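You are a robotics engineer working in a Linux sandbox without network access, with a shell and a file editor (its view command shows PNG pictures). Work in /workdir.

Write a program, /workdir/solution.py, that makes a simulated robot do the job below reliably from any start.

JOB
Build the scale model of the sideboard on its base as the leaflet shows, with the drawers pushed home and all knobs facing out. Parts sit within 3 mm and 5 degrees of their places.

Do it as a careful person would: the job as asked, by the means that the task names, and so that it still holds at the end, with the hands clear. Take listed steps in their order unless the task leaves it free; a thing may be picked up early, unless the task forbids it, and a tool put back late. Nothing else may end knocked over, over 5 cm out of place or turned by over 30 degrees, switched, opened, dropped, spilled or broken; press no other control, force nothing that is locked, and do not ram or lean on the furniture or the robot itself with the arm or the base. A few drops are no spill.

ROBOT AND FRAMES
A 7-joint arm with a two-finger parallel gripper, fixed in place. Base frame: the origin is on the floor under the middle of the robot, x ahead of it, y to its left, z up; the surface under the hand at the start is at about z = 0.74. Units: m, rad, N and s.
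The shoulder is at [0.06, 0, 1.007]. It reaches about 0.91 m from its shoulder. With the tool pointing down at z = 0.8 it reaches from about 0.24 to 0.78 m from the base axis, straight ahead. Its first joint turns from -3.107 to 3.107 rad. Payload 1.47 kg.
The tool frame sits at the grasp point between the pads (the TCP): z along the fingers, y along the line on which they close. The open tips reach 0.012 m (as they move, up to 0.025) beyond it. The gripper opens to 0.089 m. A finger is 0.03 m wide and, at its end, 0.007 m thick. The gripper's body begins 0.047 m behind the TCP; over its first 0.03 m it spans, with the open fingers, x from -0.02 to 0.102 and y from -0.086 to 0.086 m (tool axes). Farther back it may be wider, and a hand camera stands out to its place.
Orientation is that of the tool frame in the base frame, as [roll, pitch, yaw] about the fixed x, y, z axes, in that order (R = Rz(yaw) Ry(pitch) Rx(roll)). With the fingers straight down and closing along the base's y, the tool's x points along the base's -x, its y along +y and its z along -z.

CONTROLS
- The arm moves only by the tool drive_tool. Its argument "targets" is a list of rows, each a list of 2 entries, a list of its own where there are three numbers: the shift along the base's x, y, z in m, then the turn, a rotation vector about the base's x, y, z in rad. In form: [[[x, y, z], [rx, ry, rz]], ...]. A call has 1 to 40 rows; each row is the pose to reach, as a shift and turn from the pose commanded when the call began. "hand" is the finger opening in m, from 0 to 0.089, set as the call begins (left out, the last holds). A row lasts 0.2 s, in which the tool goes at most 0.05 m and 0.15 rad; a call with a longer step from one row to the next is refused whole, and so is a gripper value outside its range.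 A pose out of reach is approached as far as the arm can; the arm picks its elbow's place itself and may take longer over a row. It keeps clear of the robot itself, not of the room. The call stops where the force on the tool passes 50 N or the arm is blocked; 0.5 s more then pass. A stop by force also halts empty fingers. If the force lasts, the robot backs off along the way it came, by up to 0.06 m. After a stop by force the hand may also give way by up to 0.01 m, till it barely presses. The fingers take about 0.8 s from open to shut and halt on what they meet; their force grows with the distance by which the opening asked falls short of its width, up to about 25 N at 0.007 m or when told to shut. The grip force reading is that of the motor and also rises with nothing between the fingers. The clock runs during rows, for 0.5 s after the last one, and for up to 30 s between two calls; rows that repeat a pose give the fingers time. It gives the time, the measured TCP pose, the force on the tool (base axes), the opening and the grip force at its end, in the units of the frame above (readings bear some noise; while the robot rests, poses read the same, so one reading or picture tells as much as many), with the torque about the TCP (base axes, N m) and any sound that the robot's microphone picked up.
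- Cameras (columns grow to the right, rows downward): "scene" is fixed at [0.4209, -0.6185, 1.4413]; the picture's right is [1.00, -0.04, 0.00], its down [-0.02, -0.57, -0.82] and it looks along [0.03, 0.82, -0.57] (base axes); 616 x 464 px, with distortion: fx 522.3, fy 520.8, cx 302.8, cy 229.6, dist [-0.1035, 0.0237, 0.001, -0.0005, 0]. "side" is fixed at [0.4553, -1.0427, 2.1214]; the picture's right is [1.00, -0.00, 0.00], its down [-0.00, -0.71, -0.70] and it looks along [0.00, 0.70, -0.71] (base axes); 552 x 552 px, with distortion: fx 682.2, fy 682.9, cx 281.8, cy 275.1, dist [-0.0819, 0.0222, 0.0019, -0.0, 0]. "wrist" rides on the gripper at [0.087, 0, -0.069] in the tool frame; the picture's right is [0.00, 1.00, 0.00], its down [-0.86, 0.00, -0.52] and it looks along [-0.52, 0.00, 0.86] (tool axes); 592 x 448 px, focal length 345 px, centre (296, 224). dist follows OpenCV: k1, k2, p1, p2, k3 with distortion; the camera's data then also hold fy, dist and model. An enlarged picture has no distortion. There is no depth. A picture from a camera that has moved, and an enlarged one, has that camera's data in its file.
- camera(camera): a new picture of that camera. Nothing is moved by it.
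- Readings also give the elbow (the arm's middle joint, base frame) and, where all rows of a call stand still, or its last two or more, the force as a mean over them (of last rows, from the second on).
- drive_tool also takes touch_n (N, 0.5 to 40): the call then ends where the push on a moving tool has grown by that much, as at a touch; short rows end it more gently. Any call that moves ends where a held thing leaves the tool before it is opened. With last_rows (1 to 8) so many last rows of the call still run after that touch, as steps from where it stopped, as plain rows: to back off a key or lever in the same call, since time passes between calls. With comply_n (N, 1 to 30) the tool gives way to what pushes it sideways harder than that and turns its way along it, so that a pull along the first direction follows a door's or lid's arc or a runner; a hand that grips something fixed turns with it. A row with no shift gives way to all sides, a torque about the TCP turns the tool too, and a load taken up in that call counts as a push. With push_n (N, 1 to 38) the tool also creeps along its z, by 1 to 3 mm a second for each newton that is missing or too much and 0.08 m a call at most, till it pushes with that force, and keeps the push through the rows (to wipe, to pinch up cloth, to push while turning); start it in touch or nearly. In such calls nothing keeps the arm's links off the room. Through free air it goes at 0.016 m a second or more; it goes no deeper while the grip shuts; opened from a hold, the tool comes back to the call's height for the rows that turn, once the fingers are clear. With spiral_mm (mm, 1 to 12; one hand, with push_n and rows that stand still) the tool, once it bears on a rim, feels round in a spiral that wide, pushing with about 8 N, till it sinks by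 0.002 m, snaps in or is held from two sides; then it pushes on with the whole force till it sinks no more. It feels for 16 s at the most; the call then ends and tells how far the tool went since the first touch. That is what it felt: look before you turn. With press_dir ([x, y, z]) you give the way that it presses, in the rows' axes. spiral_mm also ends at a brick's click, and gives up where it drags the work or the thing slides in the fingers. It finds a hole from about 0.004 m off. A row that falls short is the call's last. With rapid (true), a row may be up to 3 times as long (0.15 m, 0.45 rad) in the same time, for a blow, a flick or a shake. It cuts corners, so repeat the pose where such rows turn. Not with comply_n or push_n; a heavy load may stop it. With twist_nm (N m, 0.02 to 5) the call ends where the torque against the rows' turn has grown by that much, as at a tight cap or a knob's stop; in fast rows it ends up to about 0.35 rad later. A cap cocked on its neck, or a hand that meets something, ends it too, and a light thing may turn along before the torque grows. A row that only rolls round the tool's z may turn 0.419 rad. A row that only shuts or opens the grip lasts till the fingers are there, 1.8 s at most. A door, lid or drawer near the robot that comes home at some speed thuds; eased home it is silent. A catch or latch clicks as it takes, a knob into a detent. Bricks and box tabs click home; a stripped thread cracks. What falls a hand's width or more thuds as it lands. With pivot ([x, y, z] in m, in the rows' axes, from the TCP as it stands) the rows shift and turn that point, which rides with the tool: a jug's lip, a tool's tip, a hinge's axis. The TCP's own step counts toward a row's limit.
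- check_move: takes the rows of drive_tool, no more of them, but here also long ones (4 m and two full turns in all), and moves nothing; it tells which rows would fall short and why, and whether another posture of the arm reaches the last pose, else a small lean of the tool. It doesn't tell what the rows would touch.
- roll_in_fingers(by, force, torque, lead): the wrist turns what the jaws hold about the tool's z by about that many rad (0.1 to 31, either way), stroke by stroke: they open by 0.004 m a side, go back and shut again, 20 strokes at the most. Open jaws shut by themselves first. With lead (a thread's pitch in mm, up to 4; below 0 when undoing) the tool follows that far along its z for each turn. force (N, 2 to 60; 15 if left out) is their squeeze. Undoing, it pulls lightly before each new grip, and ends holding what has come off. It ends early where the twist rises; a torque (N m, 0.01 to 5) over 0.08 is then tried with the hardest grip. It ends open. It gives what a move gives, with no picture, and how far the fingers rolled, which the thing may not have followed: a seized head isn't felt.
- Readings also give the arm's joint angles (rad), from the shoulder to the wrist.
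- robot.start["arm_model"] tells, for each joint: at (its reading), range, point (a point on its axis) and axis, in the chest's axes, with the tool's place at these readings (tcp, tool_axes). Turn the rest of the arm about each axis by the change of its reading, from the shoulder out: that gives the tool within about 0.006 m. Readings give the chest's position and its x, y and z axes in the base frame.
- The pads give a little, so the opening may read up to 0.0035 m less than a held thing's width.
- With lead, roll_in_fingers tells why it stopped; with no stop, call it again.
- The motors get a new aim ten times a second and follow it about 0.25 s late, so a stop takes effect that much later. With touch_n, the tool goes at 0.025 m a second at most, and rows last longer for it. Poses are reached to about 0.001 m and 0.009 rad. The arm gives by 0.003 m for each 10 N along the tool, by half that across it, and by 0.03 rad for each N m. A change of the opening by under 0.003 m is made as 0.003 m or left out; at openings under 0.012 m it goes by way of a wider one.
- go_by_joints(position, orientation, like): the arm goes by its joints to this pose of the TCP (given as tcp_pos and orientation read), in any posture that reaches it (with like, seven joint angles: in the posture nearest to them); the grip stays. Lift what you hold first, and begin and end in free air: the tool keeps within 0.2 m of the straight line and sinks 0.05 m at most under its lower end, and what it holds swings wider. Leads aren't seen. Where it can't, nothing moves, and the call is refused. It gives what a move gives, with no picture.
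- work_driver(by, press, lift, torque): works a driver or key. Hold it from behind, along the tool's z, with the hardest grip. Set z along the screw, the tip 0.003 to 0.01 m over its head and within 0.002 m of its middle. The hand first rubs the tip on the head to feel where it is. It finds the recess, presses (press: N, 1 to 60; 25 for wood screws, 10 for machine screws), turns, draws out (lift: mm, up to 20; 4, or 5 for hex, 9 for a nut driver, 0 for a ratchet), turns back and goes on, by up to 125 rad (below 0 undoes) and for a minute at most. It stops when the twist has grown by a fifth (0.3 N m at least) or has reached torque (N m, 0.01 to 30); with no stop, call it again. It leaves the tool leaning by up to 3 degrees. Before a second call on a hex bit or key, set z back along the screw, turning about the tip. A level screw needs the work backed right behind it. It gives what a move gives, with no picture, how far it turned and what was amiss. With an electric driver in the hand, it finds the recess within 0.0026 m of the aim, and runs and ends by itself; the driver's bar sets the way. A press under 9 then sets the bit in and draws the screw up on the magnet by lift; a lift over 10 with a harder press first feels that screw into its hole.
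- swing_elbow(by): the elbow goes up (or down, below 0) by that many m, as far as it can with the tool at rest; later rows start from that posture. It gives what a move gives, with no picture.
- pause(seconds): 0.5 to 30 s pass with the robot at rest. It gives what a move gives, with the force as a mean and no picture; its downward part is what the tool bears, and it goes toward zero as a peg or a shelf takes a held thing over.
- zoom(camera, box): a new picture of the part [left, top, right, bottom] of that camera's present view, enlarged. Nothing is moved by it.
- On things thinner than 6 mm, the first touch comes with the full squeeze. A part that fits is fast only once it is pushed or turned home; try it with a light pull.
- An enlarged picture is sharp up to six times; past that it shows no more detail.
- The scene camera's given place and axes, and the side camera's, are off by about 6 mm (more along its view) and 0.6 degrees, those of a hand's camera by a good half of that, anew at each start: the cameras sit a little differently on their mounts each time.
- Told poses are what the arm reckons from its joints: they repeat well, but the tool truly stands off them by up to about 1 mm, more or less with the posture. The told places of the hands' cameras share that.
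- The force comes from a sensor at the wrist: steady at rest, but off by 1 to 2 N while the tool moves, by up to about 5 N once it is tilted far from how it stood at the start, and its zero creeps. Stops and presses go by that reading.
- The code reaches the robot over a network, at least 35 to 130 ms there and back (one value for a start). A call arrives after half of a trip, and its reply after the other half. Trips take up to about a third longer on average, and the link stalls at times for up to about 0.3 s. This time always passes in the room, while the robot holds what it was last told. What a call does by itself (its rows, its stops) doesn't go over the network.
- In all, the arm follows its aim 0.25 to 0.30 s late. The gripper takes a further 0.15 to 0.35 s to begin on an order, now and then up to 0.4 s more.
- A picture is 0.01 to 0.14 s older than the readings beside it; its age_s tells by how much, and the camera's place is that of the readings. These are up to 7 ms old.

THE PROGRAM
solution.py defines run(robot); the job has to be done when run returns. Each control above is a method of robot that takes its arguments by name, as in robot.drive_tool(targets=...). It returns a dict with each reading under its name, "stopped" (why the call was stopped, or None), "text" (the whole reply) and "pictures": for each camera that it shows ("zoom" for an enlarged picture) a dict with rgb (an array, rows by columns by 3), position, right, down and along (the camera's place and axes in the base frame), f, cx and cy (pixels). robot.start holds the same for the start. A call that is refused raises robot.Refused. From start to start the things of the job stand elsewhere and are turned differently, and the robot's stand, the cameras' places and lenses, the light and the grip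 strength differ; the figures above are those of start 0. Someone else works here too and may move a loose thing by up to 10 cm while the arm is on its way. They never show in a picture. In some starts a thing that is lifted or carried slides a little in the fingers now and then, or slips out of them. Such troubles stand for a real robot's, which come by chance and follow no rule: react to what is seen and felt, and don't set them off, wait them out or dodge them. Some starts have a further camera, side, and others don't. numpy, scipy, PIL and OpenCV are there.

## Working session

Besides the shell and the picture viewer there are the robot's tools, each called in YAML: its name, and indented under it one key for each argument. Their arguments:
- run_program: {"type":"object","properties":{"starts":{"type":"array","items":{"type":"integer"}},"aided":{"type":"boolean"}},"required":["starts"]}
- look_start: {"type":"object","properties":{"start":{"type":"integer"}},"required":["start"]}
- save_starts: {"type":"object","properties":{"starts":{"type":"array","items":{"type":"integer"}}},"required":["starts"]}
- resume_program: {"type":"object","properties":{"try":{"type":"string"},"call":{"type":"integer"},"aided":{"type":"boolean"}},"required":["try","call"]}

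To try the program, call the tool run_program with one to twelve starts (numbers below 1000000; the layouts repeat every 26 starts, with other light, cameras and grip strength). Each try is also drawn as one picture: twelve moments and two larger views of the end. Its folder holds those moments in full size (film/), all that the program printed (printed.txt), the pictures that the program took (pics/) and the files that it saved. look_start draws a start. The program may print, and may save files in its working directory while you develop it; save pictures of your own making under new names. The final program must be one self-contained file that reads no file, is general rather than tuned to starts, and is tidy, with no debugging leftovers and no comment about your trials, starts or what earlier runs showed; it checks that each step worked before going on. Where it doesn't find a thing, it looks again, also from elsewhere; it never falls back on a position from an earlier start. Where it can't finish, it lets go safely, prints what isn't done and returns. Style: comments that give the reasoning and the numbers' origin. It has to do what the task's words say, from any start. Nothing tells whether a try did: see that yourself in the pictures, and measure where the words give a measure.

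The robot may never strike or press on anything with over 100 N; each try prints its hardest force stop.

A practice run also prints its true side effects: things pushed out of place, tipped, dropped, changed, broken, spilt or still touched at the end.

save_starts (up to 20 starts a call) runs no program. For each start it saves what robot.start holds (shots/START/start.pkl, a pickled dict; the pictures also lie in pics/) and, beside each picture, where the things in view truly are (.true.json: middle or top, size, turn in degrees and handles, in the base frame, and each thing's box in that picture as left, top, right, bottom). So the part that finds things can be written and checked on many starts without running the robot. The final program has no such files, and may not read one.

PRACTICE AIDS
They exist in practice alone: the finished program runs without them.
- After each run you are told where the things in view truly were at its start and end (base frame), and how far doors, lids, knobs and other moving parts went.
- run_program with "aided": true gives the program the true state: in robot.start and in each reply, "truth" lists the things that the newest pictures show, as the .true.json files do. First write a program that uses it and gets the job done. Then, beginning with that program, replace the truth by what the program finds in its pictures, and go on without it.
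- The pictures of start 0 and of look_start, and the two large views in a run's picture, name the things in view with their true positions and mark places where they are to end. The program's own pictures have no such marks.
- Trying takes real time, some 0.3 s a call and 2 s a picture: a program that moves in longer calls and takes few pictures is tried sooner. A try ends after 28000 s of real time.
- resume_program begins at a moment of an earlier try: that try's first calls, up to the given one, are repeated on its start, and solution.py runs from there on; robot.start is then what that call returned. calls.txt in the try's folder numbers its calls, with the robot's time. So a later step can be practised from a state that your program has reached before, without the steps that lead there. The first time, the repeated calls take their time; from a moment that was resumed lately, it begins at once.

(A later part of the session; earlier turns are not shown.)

```bash
cd /workdir && cat src/c_arm.py src/d_kit.py
```

```text
# ---------------------------------------------------------------------------- the arm

OUT_OF_REACH = "out of reach"


class Kinematics:
    """The arm's joints, from the model that the robot gives at the start."""

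    def __init__(self, start):
        model, chest = start["arm_model"], np.eye(4)
        chest[:3, :3] = np.transpose(start["chest axes"])
        chest[:3, 3] = 1000 * np.array(start["chest position"])
        self.zero, self.limits = np.array(model["at"]), np.array(model["range"])
        self.points = apply(chest, 1000 * np.array(model["point"]))
        self.axes = np.array(model["axis"]) @ chest[:3, :3].T
        self.axes /= np.linalg.norm(self.axes, axis=1, keepdims=True)
        self.tool = chest @ pose(1000 * np.array(model["tcp"]),
                                 Rotation.from_matrix(np.transpose(model["tool_axes"])).as_rotvec())
        self.shoulder = self.points[1]
        # The sixth joint can be as far from the shoulder as the straight arm is long. It lies
        # behind the TCP and off the tool's axis, on the side that the last joint turns it to.
        self.length = np.linalg.norm(self.points[3] - self.shoulder) + np.linalg.norm(self.points[5] - self.points[3])
        wrist = apply(inverse(self.tool), self.points[5])
        self.behind, self.aside = -wrist[2], np.hypot(*wrist[:2])

    def spare_reach(self, tool):
        """How much further the arm could stretch with the tool at this pose."""
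        shoulder = apply(inverse(tool), self.shoulder)
        return self.length - np.hypot(np.hypot(*shoulder[:2]) - self.aside, shoulder[2] + self.behind)

    def within_reach(self, tool):
        """The pose, drawn in towards the robot as far as is needed to reach it."""
        inward = (self.shoulder - tool[:3, 3]) * (1, 1, 0)
        for share in np.arange(0, 0.6, 0.004):
            if self.spare_reach(shifted(tool, share * inward)) > 3:
                break
        return shifted(tool, share * inward)

    def forward(self, angles):
        turns = Rotation.from_rotvec(self.axes * (angles - self.zero)[:, None]).as_matrix()
        frame, link, points, axes = np.eye(4), np.eye(4), [], []
        for point, axis, turn in zip(self.points, self.axes, turns):
            points.append(apply(frame, point))
            axes.append(frame[:3, :3] @ axis)
            link[:3, :3], link[:3, 3] = turn, point - turn @ point
            frame = frame @ link
        return frame @ self.tool, np.array(points), np.array(axes)

    def polar(self, tool):
        """Bearing and radius about the first joint, height, then the tool's roll and lean.

        A roll of 0 has the camera on the far side. The last joint follows the roll, and cannot
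        pass through 180 degrees, where the camera faces the robot.
        """
        out = tool[:3, 3] - self.shoulder
        relative = spin(Z, -heading(out)) @ tool @ spin(X, 180)
        lean = np.cross(Z, relative[:3, 2])
        lean *= np.arccos(np.clip(relative[2, 2], -1, 1)) / (np.linalg.norm(lean) + 1e-12)
        roll = heading((pose(turn=-lean) @ relative)[:3, 0])
        return np.array([heading(out), np.hypot(*out[:2]), tool[2, 3], roll, *np.degrees(lean[:2])])

    def from_polar(self, polar):
        bearing, radius, height, roll, *lean = polar
        return (pose((*self.shoulder[:2], height)) @ spin(Z, bearing) @ pose((radius, 0, 0), np.radians([*lean, 0]))
                @ spin(Z, roll) @ spin(X, 180))

    def posture(self, tool):
        """Joint angles for the pose with the elbow straight up, or None."""
        if self.spare_reach(tool) < 2:
            return None
        bearing, _, _, roll, *_ = self.polar(tool)
        angles, free = np.array([np.radians(bearing), 0.2, 0, 1.5, 0, 1.3, -np.radians(roll)]), [0, 1, 3, 4, 5, 6]
        for _ in range(40):
            reached, points, axes = self.forward(angles)
            # A radian is weighed as 300 mm, about the length of the hand.
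            error = np.r_[tool[:3, 3] - reached[:3, 3], 300 * turn_of(tool @ inverse(reached))]
            if np.linalg.norm(error) < 0.3:
                inside = (angles > self.limits[:, 0] + 0.05) & (angles < self.limits[:, 1] - 0.05)
                return angles if inside.all() else None
            slope = np.r_[np.cross(axes, reached[:3, 3] - points).T, 300 * axes.T][:, free]
            step = slope.T @ np.linalg.solve(slope @ slope.T + 25 * np.eye(6), error)
            angles[free] += step * min(1.0, 0.5 / np.abs(step).max())
        return None

    def strain(self, tool):
        """0 for an easy pose; it grows near the limits of reach and roll and with a straight wrist."""
        angles = self.posture(tool)
        if angles is None or abs(angles[6]) > 2.85:
            return np.inf
        return (max(0.0, 1 - self.spare_reach(tool) / 15) + 2 * max(0.0, abs(angles[6]) - 2.3)
                + 8 * max(0.0, 0.35 - angles[5]) + max(0.0, abs(angles[4]) - 1.2))


class Arm:
    """Moves the hand and takes its pictures.

    Poses are kept in the frame that the camera's told pose implies: that reading has no noise,
    while the TCP's reading has a small steady offset from it and some noise.
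    """

    def __init__(self, robot):
        self.robot, self.joints, self.camera = robot, Kinematics(robot.start), Camera(robot, "wrist")
        self.bias, self.pictures = np.zeros(3), 0
        self.read(robot.start)
        self.anchor(robot.start["pictures"]["wrist"])

    def read(self, reply):
        self.reading = pose(1000 * np.array(reply["tcp_pos"]), Rotation.from_euler("xyz", reply["orientation"]).as_rotvec())
        self.at = shifted(self.reading, self.bias)
        self.opening = 1000 * reply["gripper_width"]
        self.angles = np.array(reply["joint angles"])
        self.force = np.array(reply["contact_force"])

    def anchor(self, picture):
        """Takes the pose at which the picture was taken as the one that the next rows start from."""
        self.at = self.aim = told_camera(picture) @ inverse(MOUNT)
        self.pictures += 1
        self.bias += ((self.at - self.reading)[:3, 3] - self.bias) / min(self.pictures, 8)

    def look(self, points=()):
        """A view of the hand camera, enlarged to the points."""
        picture = self.camera.picture(self.at @ MOUNT, points, 12.0)
        self.anchor(picture)
        return View(picture, self.camera.lens, fingers(self.opening).grown(0.7).at(self.at))

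    def solids(self):
        """The hand, and the links as bars 130 mm thick: what the arm hides from the fixed cameras."""
        points = self.joints.forward(self.angles)[1]
        whole = hand(self.opening).at(self.at)
        for start, end in itertools.pairwise([points[1] - 300 * Z, points[1], points[3], points[5]]):
            axes = np.linalg.qr(np.c_[end - start, X, Y])[0]
            whole += Solids(axes, (start + end) / 2, (np.linalg.norm(end - start) / 2 + 50, 65, 65))
        return whole

    def follow(self, path, **options):
        """Drives through the poses; gives the reason if the robot stops on the way."""
        path = list(path)
        while path:
            rows = []
            # A call has 40 rows at most, and a rotation vector is only clear below half a turn.
            while path and len(rows) < 40 and angle_between(path[0], self.aim) < 170:
                last = path.pop(0)
                rows.append([((last[:3, 3] - self.aim[:3, 3]) / 1000).tolist(), turn_of(last @ inverse(self.aim)).tolist()])
            reply = self.robot.drive_tool(targets=rows, **options)
            self.read(reply)
            if reply["stopped"] or OUT_OF_REACH in reply["text"]:
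                self.aim = self.at
                if "left the tool" in (reply["stopped"] or ""):
                    raise Trouble("the part slipped out of the fingers")
                return reply["stopped"] or OUT_OF_REACH
            self.aim = last
        return None

    def line(self, goal, step=45.0, start=None):
        """Rows along a straight line, within the limits of 50 mm and 0.15 rad a row."""
        start = self.aim if start is None else start
        turn = turn_of(goal @ inverse(start))
        count = int(np.ceil(max(distance(goal, start) / step, np.linalg.norm(turn) / 0.14, 1)))
        return [pose(start[:3, 3] + share * (goal - start)[:3, 3], share * turn) @ pose(turn=turn_of(start))
                for share in np.arange(1, count + 1) / count]

    def go(self, goal, step=45.0, **options):
        """A straight move; the repeated last row lets the arm, which follows late, come to rest."""
        return self.follow(self.line(goal, step) + [goal], **options)

    def feel(self, goal, force=5.0):
        """A straight move that ends at a touch; gives how far short of the goal it ended.

        A stop takes effect 0.25 s late, so the first and last 9 mm, where touches are due, go at
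        7.5 mm/s. 5 N is well above the sensor's error of 2 N and too little to shift a held part.
        """
        way = goal[:3, 3] - self.aim[:3, 3]
        way /= np.linalg.norm(way)
        rows = self.line(goal, 1.5)
        rows = rows[:6] + rows[6:-6][2::3] + rows[6:][-6:]
        if not self.follow(rows + [goal], touch_n=force):
            return 0.0
        left = max(0.0, (goal - self.at)[:3, 3] @ way)
        self.aim = shifted(goal, -left * way)
        return left

    def rub(self, path, force):
        """Follows the path while pressing down; the first rows give the force time to build up."""
        self.follow([self.aim] * 3 + path, push_n=force, press_dir=[0, 0, -1])
        self.aim = self.at

    def grip(self, opening):
        self.follow([self.aim], hand=opening / 1000)

    def rise(self, height):
        """Goes straight up, as far as the arm's reach allows."""
        path = [self.aim]
        for rise in np.arange(40, height + 40 - self.aim[2, 3], 40):
            path += self.line(self.joints.within_reach(shifted(self.aim, rise * Z)), 48.0, path[-1])
        self.follow(path)

    def unfold(self):
        """Goes by the joints, high over the bench, into the posture with the elbow up and the camera on the far side."""
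        bearing = self.joints.polar(self.aim)[0]
        self.rise(TABLE + 420)
        for limit, radius in itertools.product((70, 35, 0), (520, 440)):
            goal = self.joints.from_polar([np.clip(bearing, -limit, limit), radius, TABLE + 460, 0, 0, 0])
            try:
                self.read(self.robot.go_by_joints(
                    position=(goal[:3, 3] / 1000).tolist(), like=self.joints.posture(goal).tolist(),
                    orientation=Rotation.from_matrix(goal[:3, :3]).as_euler("xyz").tolist()))
            except self.robot.Refused:
                continue
            self.aim = self.at
            return

    def routes(self, goal):
        """Ways to the goal: up, round the first joint and down; the low and direct ones first."""
        first, last = self.joints.polar(self.aim), self.joints.polar(goal)
        for rise, radius in sorted(itertools.product(range(0, 330, 20), (2000, 520, 400)),
                                   key=lambda way: way[0] + 60 * (way[1] < 2000) + 30 * (way[1] < 500)):
            corners = [first]
            for end, inward in ((first, False), (first, True), (last, True), (last, False)):
                corner = end.copy()
                corner[2] = max(first[2], last[2]) + rise
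                corner[1] = min(end[1], radius) if inward else end[1]
                corners.append(corner)
            corners.append(last)
            path = [self.aim]
            for start, end in zip(corners, corners[1:]):
                change = np.abs(end - start)
                length = np.linalg.norm([np.radians(change[0]) * max(start[1], end[1]), change[1], change[2]])
                turn = abs((end - start)[0] + (end - start)[3]) + np.hypot(*change[4:])
                count = int(np.ceil(max(length / 42, turn / 7.5) - 0.01))
                for k in range(1, count + 1):
                    between = self.joints.within_reach(self.joints.from_polar(start + (end - start) * k / count))
                    path += self.line(between, 48.0, path[-1])
                # A repeated row keeps the arm, which follows late, from cutting the corner.
                path += path[-1:] * (count > 0)
            yield path + self.line(goal, 48.0, path[-1])

    def free_route(self, goal, body, obstacles):
        ends = [(end, body.at(end).gap(obstacles)) for end in (self.aim, goal)]

        def clear(tool):
            # 20 mm covers tracking and the obstacles' uncertainty; less will do right over the ends.
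            needed = min([20.0] + [gap - 1.5 + 0.5 * np.linalg.norm((tool - end)[:2, 3]) for end, gap in ends])
            return body.at(tool).gap(obstacles, 25.0) > needed

        for path in self.routes(goal):
            if all(clear(tool) for start, end in itertools.pairwise(path) for tool in self.line(end, 22.0, start)):
                return path[1:]
        raise Trouble("there is no free way for the hand")

    def travel(self, goal, obstacles, load=None, opening=None):
        """Goes to the goal through free air, with the load (in the tool frame) clear of everything."""
        body, options = hand(self.opening) + (load or Solids()), {}
        if opening is not None:
            body, options = body + fingers(opening), {"hand": opening / 1000}
        # The elbow wanders, as the third joint shows, until the first joint is at its end.
        for wound_up in (load is None and abs(self.angles[2]) > 0.7, True):
            if wound_up:
                self.unfold()
            stopped = self.follow(self.free_route(goal, body, obstacles), **options)
            if stopped != OUT_OF_REACH:
                break
        if stopped:
            raise Trouble(f"the arm stopped on its way: {stopped}")

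    def view_pose(self, point, away, obstacles, rolls=(0, 45, -45, 90, -90, 135, -135), slants=(0, 15, 31, -15, -30)):
        """An easy pose from which the camera sees the point, from as straight above as can be."""
        options = []
        for (rank, slant), (order, roll) in itertools.product(enumerate(slants), enumerate(rolls)):
            upright = spin(Z, heading(point - self.joints.shoulder) + roll) @ spin(X, 180)
            tool = upright @ spin(Y, np.degrees(np.arcsin(-MOUNT[0, 2])) - slant)
            tool = shifted(tool, point - apply(tool @ MOUNT, (0, 0, away)))
            options.append((0.3 * rank + 0.05 * order, tool))
        best, best_cost = None, np.inf
        for cost, tool in sorted(options, key=lambda option: option[0]):
            if cost < best_cost and hand(WIDEST).at(tool).gap(obstacles) > 20:
                cost += self.joints.strain(tool)
                if cost < best_cost:
                    best, best_cost = tool, cost
        return best


# ---------------------------------------------------------------------------- the kit
# Sizes were measured in rectified close-ups of the hand camera. Each part has the model's
# axes, as it stands in the model, and its origin in the middle of its main body.

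class Handle:
    """Where a part can be pinched: the fingers come from up to the point and close along the axis.

    depths are how far the tips may pass the point, the best first. Handles with a cost of 2
    are for parts that have fallen over.
    """

    def __init__(self, point, up, axis, width, depths, cost=0.0, rolls=(0,)):
        self.point, self.up, self.axis, self.width = np.array(point, float), up, axis, width
        self.depths, self.cost, self.rolls = depths, cost, rolls


class Grasp:
    """The tool's pose in the part's frame. It is pitched about the closing axis, and rolled off it."""

    PAD = np.array([(x, 0, -z) for x in np.linspace(-15, 15, 11) for z in range(38)])

    def __init__(self, handle, turn, depth, flip, pitch, roll):
        up, closing = handle.up, flip * handle.axis
        square = np.eye(4)
        square[:3, :3] = np.c_[np.cross(closing, -up), closing, -up]
        square = square @ spin(Y, pitch)
        tool = square @ spin(X, roll)
        # The patch of the pad that lies on the part is centred under the handle's point.
        pad = apply(tool, self.PAD)
        heights = pad @ up - (pad @ up).min()
        patch = pad[heights <= depth].mean(0)
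        self.depth = depth + handle.width / 2 * abs(np.sin(np.radians(roll)))
        tip = handle.point - patch + up * (patch @ up - (pad @ up).min() - self.depth)
        behind = pose(-tip_reach(handle.width) * Z)
        self.tool = turn @ shifted(tool, tip) @ behind
        # A thin part turns to lie flat between the pads; a wide one is held as it was met.
        self.closed = turn @ shifted(square, tip) @ behind if handle.width < 20 else self.tool
        # 6 mm a side clears the error of a located part, and 3.5 mm frees one that is let go.
        self.width, self.opening = handle.width, min(handle.width + 12, WIDEST)
        self.release = np.clip(handle.width + 7, 12.0, WIDEST)
        self.cost = handle.cost + handle.depths.index(depth) + abs(pitch) / 20 + abs(roll) / 4


class Kind:
    """A sort of part. alike lists the axes about which half a turn leaves it the same.

    size is that of its main body, and rests are the ways in which it may be set on the bench.
    """

    def __init__(self, name, shape, size, alike, handles, rests=()):
        self.name, self.shape, self.size, self.handles, self.rests = name, shape, np.array(size), handles, rests
        self.alike = [np.eye(4)] + [spin(axis, 180) for axis in alike]
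        self.body = Shape([block(*size)])

    def grasps(self):
        """All ways to pinch it, the plainest first."""
        grasps = [Grasp(handle, *choice) for handle in self.handles for choice in itertools.product(
            self.alike, handle.depths, (-1, 1), (0, -8, 8, -18, 18, -30, 30, -45, 45, -60, 60), handle.rolls)]
        return sorted({tuple(grasp.tool.round(2).ravel()): grasp for grasp in grasps}.values(), key=lambda grasp: grasp.cost)

    def nearest(self, frame, other):
        """The pose, among those that look the same as frame, that is turned least from other."""
        return min((frame @ turn for turn in self.alike), key=lambda turned: angle_between(turned, other))

    def mistakes(self):
        """The turns after which its body has nearly the same outline, but the part is another way round."""
        turns = []
        for vector in Rotation.create_group("O").as_rotvec():
            turn = pose(turn=vector)
            if (np.abs(np.abs(turn[:3, :3]) @ self.size - self.size).max() < 21
                    and all(angle_between(self.nearest(turn, other), other) > 1 for other in turns)):
                turns.append(turn)
        return turns


def wall_kind(name, sides):
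    """An upright, 10 x 80 x 90 with 7 mm tenons; grooves and a shelf ledge on the given sides."""
    blocks = [block(10, 65, 90), block((-1.7 if -1 in sides else -5, 1.7), 75, 90)]
    blocks += [block((5 * s, 9 * s), 64, (-7, -3), 0.4) for s in sides]
    handles = [Handle((0, 0, 45), Z, X, 10, (22,)), Handle((0, 0, 45), Z, Y, 80, (22,), 2)]
    for end in (-1, 1):
        blocks += [block(10, (37.5 * end, 40 * end), 90), block(6, (14 * end, 28 * end), 104, 1.2, 0.2)]
        blocks += [block((5 * s, 9 * s), (29 * end, 32 * end), (-3, 0), 0.4) for s in sides]
        handles += [Handle((12 * end, 0, 45), Z, Y, 80, (26,), 2), Handle((0, 40 * end, 25), end * Y, X, 10, (22,), 2)]
        handles += [Handle((5 * end, 0, z), end * X, Y, 80, (8,), 2) for z in (0, 30)]
    return Kind(name, Shape(blocks), (10, 80, 90), [Z] * (len(sides) - 1), handles)


def shelf_kind(name, length):
    # On the tray the tips pass below the shelf, and there is room to lean the fingers.
    handles = [Handle((x, 0, 3), Z, Y, 56, (10, 4.7), 1.5 * (x > 0), (0, -12, 12)) for x in (0, length / 2 - 18)]
    handles += [Handle((0, 0, 3), Z, X, length, (4.7,), 2)] * (length < WIDEST)
    return Kind(name, Shape([block(length, 56, 6, 0.8)]), (length, 56, 6), (X, Y, Z), handles, [np.eye(4)])


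def edge_handles(length, middles):
    """A board's handles on its upper edge, and on its side edges for when it leans on another."""
    handles = [Handle((x, 0, 44.5), Z, Y, 4, (16, 6), 0, (0, -4, 4)) for x in middles]
    for side in (-1, 1):
        handles += [Handle((side * (length / 2 - 10), 0, 44.5), Z, Y, 4, (16, 6), 2)]
        handles += [Handle((side * length / 2, 0, z), side * X, Y, 4, (16,), 2) for z in (-25, 0, 25)]
    return handles


def board_kind(name, length):
    handles = edge_handles(length, [0])
    if length < WIDEST:
        handles += [Handle((0, y, 44.5), Z, X, length, (22,), 2) for y in (0, 12)]
        handles += [Handle((0, 2, z), Y, X, length, (3.2,), 2) for z in (0, 30)]
    return Kind(name, Shape([block(length, 4, 89, 0.8)]), (length, 4, 89), (X, Y, Z), handles)


END, DIVIDER = wall_kind("end", (1,)), wall_kind("divider", (-1, 1))
WIDE_SHELF, NARROW_SHELF = shelf_kind("wide shelf", 91), shelf_kind("narrow shelf", 61)
WIDE_BOARD, NARROW_BOARD = board_kind("wide backboard", 98), board_kind("narrow backboard", 68)
# A door is taken beside its knob; it has five dark slats on both faces.
DOOR = Kind("door", Shape([block(98, 4, 89, 0.8), block(7.5, (-10, -4), (34.5, 40.5))],
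                          marks=[block((x - 3.8, x + 3.8), 4.3, 62, 0.0) for x in range(-30, 31, 15)]), (98, 4, 89), (),
            edge_handles(98, [-23, 23]) + [Handle((0, -10, 37.5), -Y, X, 7.5, (7,), 2)])
# Only the front, above the knob, can be held while a drawer goes in. The other handles fetch it.
DRAWER = Kind("drawer", Shape([block(61, (-36, -31), 41, 0.6), block(9.5, (-46, -36), 9.5, None),
                               block((-29, -26), (-31, 36), (-20.5, 15.5)), block((26, 29), (-31, 36), (-20.5, 15.5)),
                               block(52, (33, 36), (-20.5, 15.5)), block(52, (-31, 33), (-20.5, -17.5))]), (59, 72, 39), (),
              [Handle((0, -33.5, 20.5), Z, Y, 5, (12,)), Handle((0, 12, 15.5), Z, X, 58, (25,), 0.5),
               Handle((-27.5, 0, 15.5), Z, X, 3, (15,), 1), Handle((27.5, 0, 15.5), Z, X, 3, (15,), 1),
               Handle((0, 34.5, 15.5), Z, Y, 3, (15,), 1), Handle((0, 12, -20.5), -Z, X, 58, (25,), 2),
               Handle((0, -36, 0), -Y, X, 61, (14,), 2), Handle((0, 36, 0), Y, X, 58, (25,), 2),
               Handle((-29, 0, 0), -X, Y, 72, (20,), 2), Handle((29, 0, 0), X, Y, 72, (20,), 2)],
              [np.eye(4), spin(X, -90)])
# No finger fits between the two planks, so the second one is held by its upper 4 mm only.
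PLANK = Kind("top plank", Shape([block(370, 41.6, 11)]), (370, 41.6, 11), (Z,), [Handle((0, 0, 5.5), Z, Y, 41.6, (9, 4))])

WALL_X = np.array([-174.0, -72.0, 0.0, 72.0, 174.0])
BAY_X = (WALL_X[1:] + WALL_X[:-1]) / 2
BASE_TOP = TABLE + 32.0
BASE = Shape([block(364, 80, (-11, 0)), block(320, 106, (-32, -17), None)],
             [block((x - 3.25, x + 3.25), (13.75 * s, 28.25 * s), (-8, 0)) for x in WALL_X for s in (-1, 1)])


class Place:
    """Where a part of a kind belongs, and the straight way on which it gets there.

    stroke is the length of that way from where the part first could touch the model. A part
    may be let go short of home by one of the given lengths, to be pushed the rest of the way.
    """

    def __init__(self, kind, frame, way, stroke, shorts=(0.0,), holder=None):
        self.kind, self.frame, self.way, self.stroke, self.shorts, self.holder = kind, frame, way, stroke, shorts, holder
        # A drawer is carried above its floor, by about half of its 2 mm of room under the ledges.
        self.lift = 1.2 * Z * (abs(way @ Z) < 0.5)

    def at(self, frame):
        return Place(self.kind, frame @ self.frame, frame[:3, :3] @ self.way, self.stroke, self.shorts)

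    def proud(self, frame, points):
        """How far short of home these points of a part at this pose are."""
        return (apply(self.frame, points) - apply(self.kind.nearest(frame, self.frame), points)) @ self.way

    def holds(self, frame):
        """Whether a part at this pose is on the way in, though perhaps not home."""
        offset = (frame - self.frame)[:3, 3]
        return (np.linalg.norm(np.cross(offset, self.way)) < 5 and abs(offset @ self.way) < self.stroke + 2
                and angle_between(self.kind.nearest(frame, self.frame), self.frame) < 8)


# The leaflet's steps 2 to 8; the base of step 1 is already on its jig. Walls sink by their
# 7 mm tenons, shelves rest on ledges 42 mm up, and the backboards stop the drawers.
BAY_KINDS = list(zip(BAY_X, (WIDE_SHELF, NARROW_SHELF, NARROW_SHELF, WIDE_SHELF),
                     (WIDE_BOARD, NARROW_BOARD, NARROW_BOARD, WIDE_BOARD)))
STEPS = [
    [Place(END, pose((WALL_X[k], 0, 45)) @ spin(Z, turn), -Z, 7) for k, turn in ((4, 180), (0, 0))],
    [Place(DIVIDER, pose((x, 0, 45)), -Z, 7) for x in WALL_X[3:0:-1]],
    [Place(shelf, pose((x, 0, 45)), -Z, 48) for x, shelf, _ in BAY_KINDS],
    [Place(board, pose((x, 35, 44.5)), -Z, 90) for x, _, board in BAY_KINDS],
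    [Place(DRAWER, pose((BAY_X[k], -3, z + 20.5)), Y, 73, (0, 12)) for k, z in ((1, 0), (2, 0), (1, 48))],
    [Place(DOOR, pose((BAY_X[k], -35, 44.5)), -Z, 90) for k in (0, 3)],
    [Place(PLANK, pose((0, y, 95.5)), -Z, 7, np.arange(0, 7.6, 0.5)) for y in (21, -21)],
]


class Holder:
    """A rack or tray with its origin on the bench top; each spot may hold one of its kinds."""

    def __init__(self, name, blocks, spots, kinds, outlines, slot=None):
        slots = [block(*(np.add(spot[k], (-slot[k] / 2, slot[k] / 2)) for k in (0, 1)), (8, blocks[0][1][2]))
                 for spot in spots if slot]
        self.name, self.shape, self.kinds = name, Shape(blocks, slots, spacing=4.0), kinds
        self.spots = [pose(spot) for spot in spots]
        self.members = [(Shape(blocks, spacing=5.0), np.eye(4)), *zip(outlines, self.spots)]
        self.full = Shape.joined(self.members)


# Parts stand 8 mm above the bench in the racks' slots; the shelves lie on two rails.
WALL_RACK = Holder("rack of uprights", [block(222, 100, (0, 24.5))], [(46 * k, 0, 60) for k in range(-2, 3)],
                   [END] * 2 + [DIVIDER] * 3, [Shape([block(10, 80, 90)], spacing=5.0)] * 5, (12, 84))
BOARD_RACK = Holder("rack of boards", [block(116, 218, (0, 25))], [(0, 38 * k - 95, 52.5) for k in range(6)],
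                    [DOOR, NARROW_BOARD, WIDE_BOARD] * 2,
                    [Shape([block(length, 4, 89, 0.8)], spacing=5.0) for length in (98, 98, 68, 68, 98, 98)], (102, 4.8))
TRAY = Holder("tray", [block(208, 132, (0, 4), None), block(210, (-66, -30), (4, 18)), block(210, (30, 66), (4, 18))],
              [(x, y, 21) for x in (-47, 62) for y in (-48, 48)], [WIDE_SHELF, NARROW_SHELF] * 2,
              [WIDE_SHELF.shape] * 2 + [NARROW_SHELF.shape] * 2)
# The leaflet leans back by 30 degrees from its lower edge; the second box is its prop.
LEAFLET = Shape.joined([(Shape([block(422, (0, 3), (2, 304))], spacing=8.0), spin(X, -30))])
LEAFLET.solids += Solids.of([block(422, (60, 170), (0, 100))])
```

```bash
cd /workdir && cat src/e_bench.py
```

```text
# ---------------------------------------------------------------------------- the bench

BENCH_TOP = Solids.of([block(3000, 3000, (TABLE - 100, TABLE))])
ON_BENCH = pose(TABLE * Z)
# Along and across the base, this covers all of the bench that the arm reaches.
WORK_AREA = (-750, 800), (-350, 480)


class Part(Thing):
    """A part of the kit, or a holder."""

    def __init__(self, kind, frame):
        super().__init__(kind.shape, frame)
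        self.kind, self.seated = kind, False


def resting(shape, turn=np.eye(4)):
    """The pose of the shape, turned so, on the bench top under the robot's origin."""
    return shifted(turn, (TABLE - shape.solids.at(turn).span(Z)[0]) * Z)


def redness(views, points, blockers):
    """(R - G) / (R + G) at each point: below 0 on the green bench, about 0.2 on the dark wood."""
    total = sum(view.colours(points) * view.shows(points, blockers)[:, None] for view in views)
    return (total[:, 0] - total[:, 1]) / (total[:, 0] + total[:, 1] + 1)


class Bench:
    """What stands where, and the looks by which it is found out."""

    def __init__(self, arm):
        self.arm, self.base, self.fixtures, self.holders, self.parts = arm, None, [], [], []
        self.green = self.top = None
        self.cameras = [Camera(arm.robot, name) for name in arm.robot.start["pictures"] if name != "wrist"]

    def things(self, *without):
        return [thing for thing in self.fixtures + self.holders + self.parts if thing not in without]

    def obstacles(self, *without):
        return BENCH_TOP + solids_of(self.things(*without))

    def holder_of(self, part):
        return next((holder for holder in self.holders if holder.solids().gap(part.solids()) < 2), None)

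    def look_at(self, point, away, points=(), **choices):
        tool = self.arm.view_pose(point, away, self.obstacles(), **choices)
        if tool is None:
            raise Trouble("the camera cannot get over the spot")
        self.arm.travel(tool, self.obstacles(), opening=WIDEST)
        return self.arm.look(points)

    def watch(self, points, margin=15.0):
        """A view of the points from each fixed camera."""
        return [View(camera.picture(camera.whole.told, points, margin), camera.lens, self.arm.solids())
                for camera in self.cameras]

    def sweep(self, bearings, radius):
        """Pictures straight down from 0.6 m above the bench, well above all that stands on it."""
        tools = [self.arm.joints.from_polar([bearing, radius, TABLE + 490, 0, 0, -31.1]) for bearing in bearings]
        if distance(tools[-1], self.arm.at) < distance(tools[0], self.arm.at):
            tools.reverse()
        views = []
        for tool in tools:
            self.arm.travel(tool, self.obstacles(), opening=WIDEST)
            views.append(self.arm.look())
        return views

    def detect(self, plan, shape, rests, count, known, headings=360, plausible=lambda frame: True):
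        """Up to count good fits of the shape that overlap neither each other nor the known things."""
        blockers, spread = solids_of(known), leeway(6, 6, 0.7, 0.3, 0.3, 4)
        fits = []
        for rest in rests:
            for guess in plan.candidates(shape, rest, 3 + 2 * count, headings):
                # From above, a drawer looks much the same whichever way it is turned.
                for turn in (0, 90, 180, 270) if shape is DRAWER.shape else (0,):
                    turned = pose(guess[:3, 3]) @ spin(Z, turn) @ pose(turn=turn_of(guess))
                    fits.append(refine(plan.views, shape, turned, spread, blockers, reaches=(6, 3, 2)))
        found = []
        for fit in sorted(fits, key=lambda fit: -fit.evidence):
            solids = shape.solids.at(fit.frame)
            if len(found) < count and fit.score > 0.62 and solids.gap(blockers) > -4 and plausible(fit.frame):
                found.append(fit)
                blockers += solids
        return found

    def find_base(self, views):
        plan = Plan(views, np.eye(4), (-300, 850), (-850, 850))
        found = self.detect(plan, BASE, [pose(BASE_TOP * Z)], 1, [], 180)
        if not found:
            raise Trouble("the base is not to be seen")
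        frame = pose((*found[0].frame[:2, 3], BASE_TOP)) @ spin(Z, heading(found[0].frame[:3, 0]))
        self.base = Thing(BASE, frame if frame[:2, 1] @ frame[:2, 3] > 0 else frame @ spin(Z, 180))

    def calibrate(self, views):
        """Fits the base, which is level and at a known height, together with the camera's seat.

        It takes views from near and far, with the hand turned as it will be at work. The seat is
        off by up to 10 mm, too far for the edges to draw it in. So the base is first found in
        each view by itself: the shift of the camera that makes these agree is the first guess.
        """
        lens, base = self.arm.camera.lens, self.base
        lens.offset = np.eye(4)
        rows, places, close_ups = [np.r_[0, 0, 0, 3 * Z]], [3 * BASE_TOP], []
        for x, away, roll, slant in ((0, 330, 0, 0), (-90, 240, 90, 31), (0, 240, 0, 31), (90, 240, -90, 31)):
            view = self.look_at(apply(base.frame, (x, 0, 0)), away, rolls=(roll, 0), slants=(slant, 15))
            fit = locate([view], BASE, base.frame, leeway(24, 24, 12, 0, 0, 1), leeway(5, 5, 5, 0.3, 0.3, 1),
                         Solids(), step=2.0)
            close_ups.append(view)
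            if fit.score > 0.7:
                rows += list(np.c_[-view.told[:3, :3], np.eye(3)])
                places += list(fit.frame[:3, 3])
        guess = np.linalg.lstsq(np.r_[rows, 0.1 * np.eye(6)[:3]], np.r_[places, 0, 0, 0], rcond=None)[0]
        lens.offset = pose(guess[:3])
        fit = refine(views + close_ups, BASE, pose((*guess[3:5], BASE_TOP), turn_of(base.frame)),
                     leeway(8, 8, 0.3, 0.05, 0.05, 2), Solids(), reaches=(6, 4, 3, 2, 1, 0.6), calibrate=True)
        if fit.score < 0.75:
            lens.offset = np.eye(4)
            raise Trouble("the base does not fit its pictures")
        base.frame = fit.frame

    def find_leaflet(self, views):
        """It stands somewhere behind the base and matters only as an obstacle."""
        def fit_from(frame, span):
            return locate(views, LEAFLET, frame, leeway(span, span, 0, 0, 0, span / 3.5), leeway(8, 8, 1, 0.5, 0.5, 3),
                          Solids(), step=5.0)

        guesses = [self.base.frame @ pose((x, y, TABLE - BASE_TOP)) for x in (-160, 0, 160) for y in (180, 330)]
        fits = [fit_from(fit_from(guess, 80).frame, 30) for guess in guesses]
        best = max(fits, key=lambda fit: fit.shown * (fit.score - 0.4))
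        return [Thing(LEAFLET, best.frame)] if best.score > 0.45 else []

    def map_top(self, views):
        """Notes where the bare green top shows, on a 10 mm grid; its hull is the bench's outline."""
        grid = np.array(list(itertools.product(range(-700, 700, 10), range(-400, 300, 10), [TABLE - BASE_TOP])))
        points = apply(self.base.frame, grid)
        red = redness(views, points, Solids())
        green = (red < np.percentile(red, 15) / 2).reshape(140, 70).astype(np.uint8)
        self.green = points[cv2.morphologyEx(green, cv2.MORPH_OPEN, np.ones((3, 3))).ravel() > 0, :2]
        self.top = cv2.convexHull(self.green.astype(np.float32))

    def inside(self, point):
        """How far the point lies within the bench's outline."""
        return cv2.pointPolygonTest(self.top, (float(point[0]), float(point[1])), True)

    def bare_spots(self, radius):
        """Middles of free round patches of the bench, those within easy reach first."""
        tree, spots = cKDTree(self.green), []
        filled = tree.query_ball_point(self.green, radius, return_length=True)
        middles = self.green[filled >= 0.98 * filled.max()]
        things = solids_of(self.things())
        for middle in sorted(middles, key=lambda point: abs(np.linalg.norm(point - self.arm.joints.shoulder[:2]) - 520)):
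            if all(np.linalg.norm(middle - spot[:2]) > 45 for spot in spots):
                if Solids.of([block(1.6 * radius, 1.6 * radius, (0, 50))]).at(pose((*middle, TABLE))).gap(things) > 5:
                    spots.append(np.r_[middle, 0])
                    yield spots[-1]

    def find_kit(self, views):
        """The holders and the loose parts, roughly. Until stock is taken, a holder counts as full."""
        plan = Plan(views, self.base.frame, *WORK_AREA)
        holders, parts = [], []
        for kind in (TRAY, BOARD_RACK, WALL_RACK):
            found = self.detect(plan, kind.full, [ON_BENCH], 1, self.fixtures + holders, 360 if kind is TRAY else 180)
            if not found:
                raise Trouble(f"the {kind.name} is not to be seen")
            holders.append(Part(kind, found[0].frame))
            holders[-1].shape = kind.full

        def dark(frame):
            return np.median(redness(views, apply(frame, np.linspace((-170, 0, 6), (170, 0, 6), 30)), Solids())) > 0.06

        for kind, count, options in ((PLANK, 2, {"headings": 180, "plausible": dark}), (DRAWER, 3, {})):
            found = self.detect(plan, kind.shape, [resting(kind.shape)], count, self.fixtures + holders + parts, **options)
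            if len(found) < count:
                raise Trouble(f"a {kind.name} is not to be seen")
            parts += [Part(kind, fit.frame) for fit in found]
        self.holders, self.parts = holders, parts

    def take_stock(self, thing):
        """Looks down on a holder from three sides and tells which part stands in which spot."""
        holder = thing.kind
        spots = np.array([spot[:3, 3] for spot in holder.spots])
        along = np.eye(3)[np.ptp(spots, axis=0).argmax()]
        top = holder.full.solids.span(Z)[1] * Z
        corners = thing.solids().corners()
        views = [self.look_at(apply(thing.frame, top + offset * along), 230, corners) for offset in (-90, 0, 90)]
        thing.frame = refine(views, holder.full, thing.frame, leeway(3, 3, 0.5, 0.2, 0.2, 1), self.obstacles(thing),
                             reaches=(3, 2, 1)).frame
        fits = {}
        for k, spot in enumerate(holder.spots):
            blockers = Shape.joined(holder.members[:k + 1] + holder.members[k + 2:]).solids.at(thing.frame)
            for kind in set(holder.kinds):
                # Uprights may lean in their slots, about their feet.
                foot = thing.frame @ spot @ pose(kind.shape.solids.span(Z)[0] * Z)
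                spans = leeway(1, 1, 0, 0, 4 * (holder is WALL_RACK), 0)
                turns = (0,) if any(turn[2, 2] > 0 for turn in kind.alike[1:]) else (0, 180)
                fits[k, kind] = max((locate(views, kind.shape, thing.frame @ spot @ spin(Z, turn), spans,
                                            leeway(2, 2, 0.5, 2, 2, 1), blockers, foot) for turn in turns),
                                    key=lambda fit: fit.evidence)
        kinds = max(itertools.permutations(holder.kinds), key=lambda order: sum(fits[entry].evidence for entry in enumerate(order)))
        thing.shape = holder.shape
        self.parts += [Part(kind, fits[k, kind].frame) for k, kind in enumerate(kinds)]

    def settle(self, camera, views):
        """Corrects a fixed camera's pose by what the hand camera has found; gives whether that worked."""
        things = [thing for thing in self.things() if thing.shape is not LEAFLET]
        whole, told = Shape.joined([(thing.shape, thing.frame) for thing in things]), camera.whole.told
        # It is told to within about 6 mm and 0.6 degrees; the search covers three times that.
        fit = locate(views, whole, np.eye(4), leeway(0, 0, 0, 2, 2, 2), leeway(6, 6, 12, 0.5, 0.5, 0.5),
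                     self.obstacles(*things), told, step=4.0)
        camera.lens.offset = inverse(told) @ inverse(fit.frame) @ told
        return fit.score > 0.6

    def survey(self):
        """Finds everything; while something is missing, pictures from other places are added."""
        views, calibrated = [], False
        for bearings, radius in ((range(-90, 109, 33), 560), (range(-75, 106, 30), 420), (range(-80, 101, 20), 640)):
            views += self.sweep(bearings, radius)
            try:
                if not calibrated:
                    self.find_base(views)
                    self.fixtures = [self.base] + self.find_leaflet(views)
                    self.calibrate(views)
                    calibrated = True
                self.map_top(views)
                self.find_kit(views)
                break
            except Trouble as trouble:
                missing = trouble
        else:
            raise missing
        outline = solids_of([self.base] + self.holders).corners()
        watched = []
        for holder in sorted(self.holders, key=lambda holder: heading(holder.frame[:3, 3])):
            self.take_stock(holder)
            watched.append(self.watch(outline, 30.0))
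        self.cameras = [camera for camera, views in zip(self.cameras, zip(*watched)) if self.settle(camera, views)]

    def follow_holder(self, views, holder, missing):
        """Finds a holder anew, since it is loose, and moves its parts with it."""
        moving = [holder] + [part for part in self.parts if self.holder_of(part) is holder]
        whole = Shape.joined([(thing.shape, inverse(holder.frame) @ thing.frame) for thing in moving if thing is not missing])
        known = self.things(missing, *moving)
        fit = refine(views, whole, holder.frame, leeway(3, 3, 0.3, 0.1, 0.1, 2), solids_of(known), reaches=(4, 2, 1))
        if fit.score < 0.6:
            plan = Plan(views, holder.frame @ spin(Z, -60), (-300, 300), (-300, 300))
            fit = next(iter(self.detect(plan, whole, [ON_BENCH], 1, known, 120)), Fit(holder.frame))
        change = fit.frame @ inverse(holder.frame)
        for thing in moving:
            thing.frame = change @ thing.frame

    def remeasure(self, views, part, missing):
        """Measures a part that may have been knocked; an upright leans in its slot by up to 9 degrees."""
        foot = part.frame @ pose(part.shape.solids.span(Z)[0] * Z)
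        fit = locate(views, part.shape, part.frame, leeway(3, 3, 0, 0, 12 * (part.kind in (END, DIVIDER)), 0),
                     leeway(2, 2, 0.5, 1, 2, 2), self.obstacles(part, missing), foot)
        if fit.score > 0.6:
            part.frame = fit.frame

    def recognise(self, views, part, guesses):
        """Takes the best of the guesses at the part's body, tried each way round; gives whether one fits."""
        kind, blockers, spread = part.kind, self.obstacles(part), leeway(4, 4, 4, 6, 6, 6)
        # Parts may reach into a holder's slots, and into the model's grooves by up to 7 mm.
        solid = BENCH_TOP + solids_of(thing for thing in self.parts if thing is not part and not thing.seated)

        def best_first(fits):
            return sorted((fit for fit in fits if kind.body.solids.at(fit.frame).gap(solid) > -4
                           and kind.shape.solids.at(fit.frame).gap(blockers) < 5), key=lambda fit: -fit.evidence)

        bodies = best_first(refine(views, kind.body, guess, spread, blockers, reaches=(5, 2, 1)) for guess in guesses)
        starts = [part.frame] + [body.frame @ turn for body in bodies[:3] for turn in kind.mistakes()]
        fits = best_first(refine(views, kind.shape, start, spread, blockers, reaches=(6, 3, 2, 1, 0.6)) for start in starts)
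        print("  recognised", [(round(f.score, 2), round(f.shown), f.frame[:3, 3].round()) for f in fits[:3]])  # DEV
        if not fits or fits[0].score < 0.7:
            return False
        sunk = TABLE - kind.shape.solids.at(fits[0].frame).span(Z)[0]
        part.frame = shifted(fits[0].frame, sunk * Z * (sunk > -1.5))
        return True

    def flat_guesses(self, plan, kind):
        rests = [resting(kind.body, turn) for turn in (np.eye(4), spin(X, 90), spin(Y, 90))]
        return [guess for rest in rests[:1 if kind is PLANK else 3] for guess in plan.candidates(kind.body, rest, 10, 180)]

    def search_near(self, views, part, middle):
        for holder in self.holders:
            if np.linalg.norm(holder.frame[:3, 3] - middle) < 200:
                self.follow_holder(views, holder, part)
        for other in self.parts:
            if other is not part and not other.seated and np.linalg.norm(other.frame[:3, 3] - middle) < 100:
                self.remeasure(views, other, part)
        guesses = self.flat_guesses(Plan(views, pose(middle), (-300, 300), (-300, 300)), part.kind)
        return self.recognise(views, part, guesses + breed(views, part.kind.body, middle, (110, 110, 45), self.things(part)))

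    def look_about(self, middle):
        """Views of a spot from above and from three sides, and those of the fixed cameras."""
        views = [self.look_at(middle + 30 * spin(Z, roll)[:3, 0], 330, slants=(slant, 0, -15, -30), rolls=(roll, 0))
                 for slant, roll in ((31, 90), (31, 0), (0, 0), (31, -90))]
        return views + self.watch(middle, 170.0)

    def find_again(self, part, spot):
        """Looks for a part that has fallen or been moved: round the spot first, then all over the bench."""
        for radius in (560, 420, 640, None):
            middle = np.r_[spot[:2], TABLE + 45 if self.base.solids().gap(Solids(np.eye(3), spot, (0, 0, 500))) > 0 else BASE_TOP + 60]
            if self.search_near(self.look_about(middle), part, middle):
                return
            if radius:
                views = self.sweep(range(-84, 109, 24), radius)
                if self.recognise(views, part, self.flat_guesses(Plan(views, self.base.frame, *WORK_AREA), part.kind)):
                    spot = part.frame[:3, 3]
        raise Trouble(f"a {part.kind.name} is lost")
```

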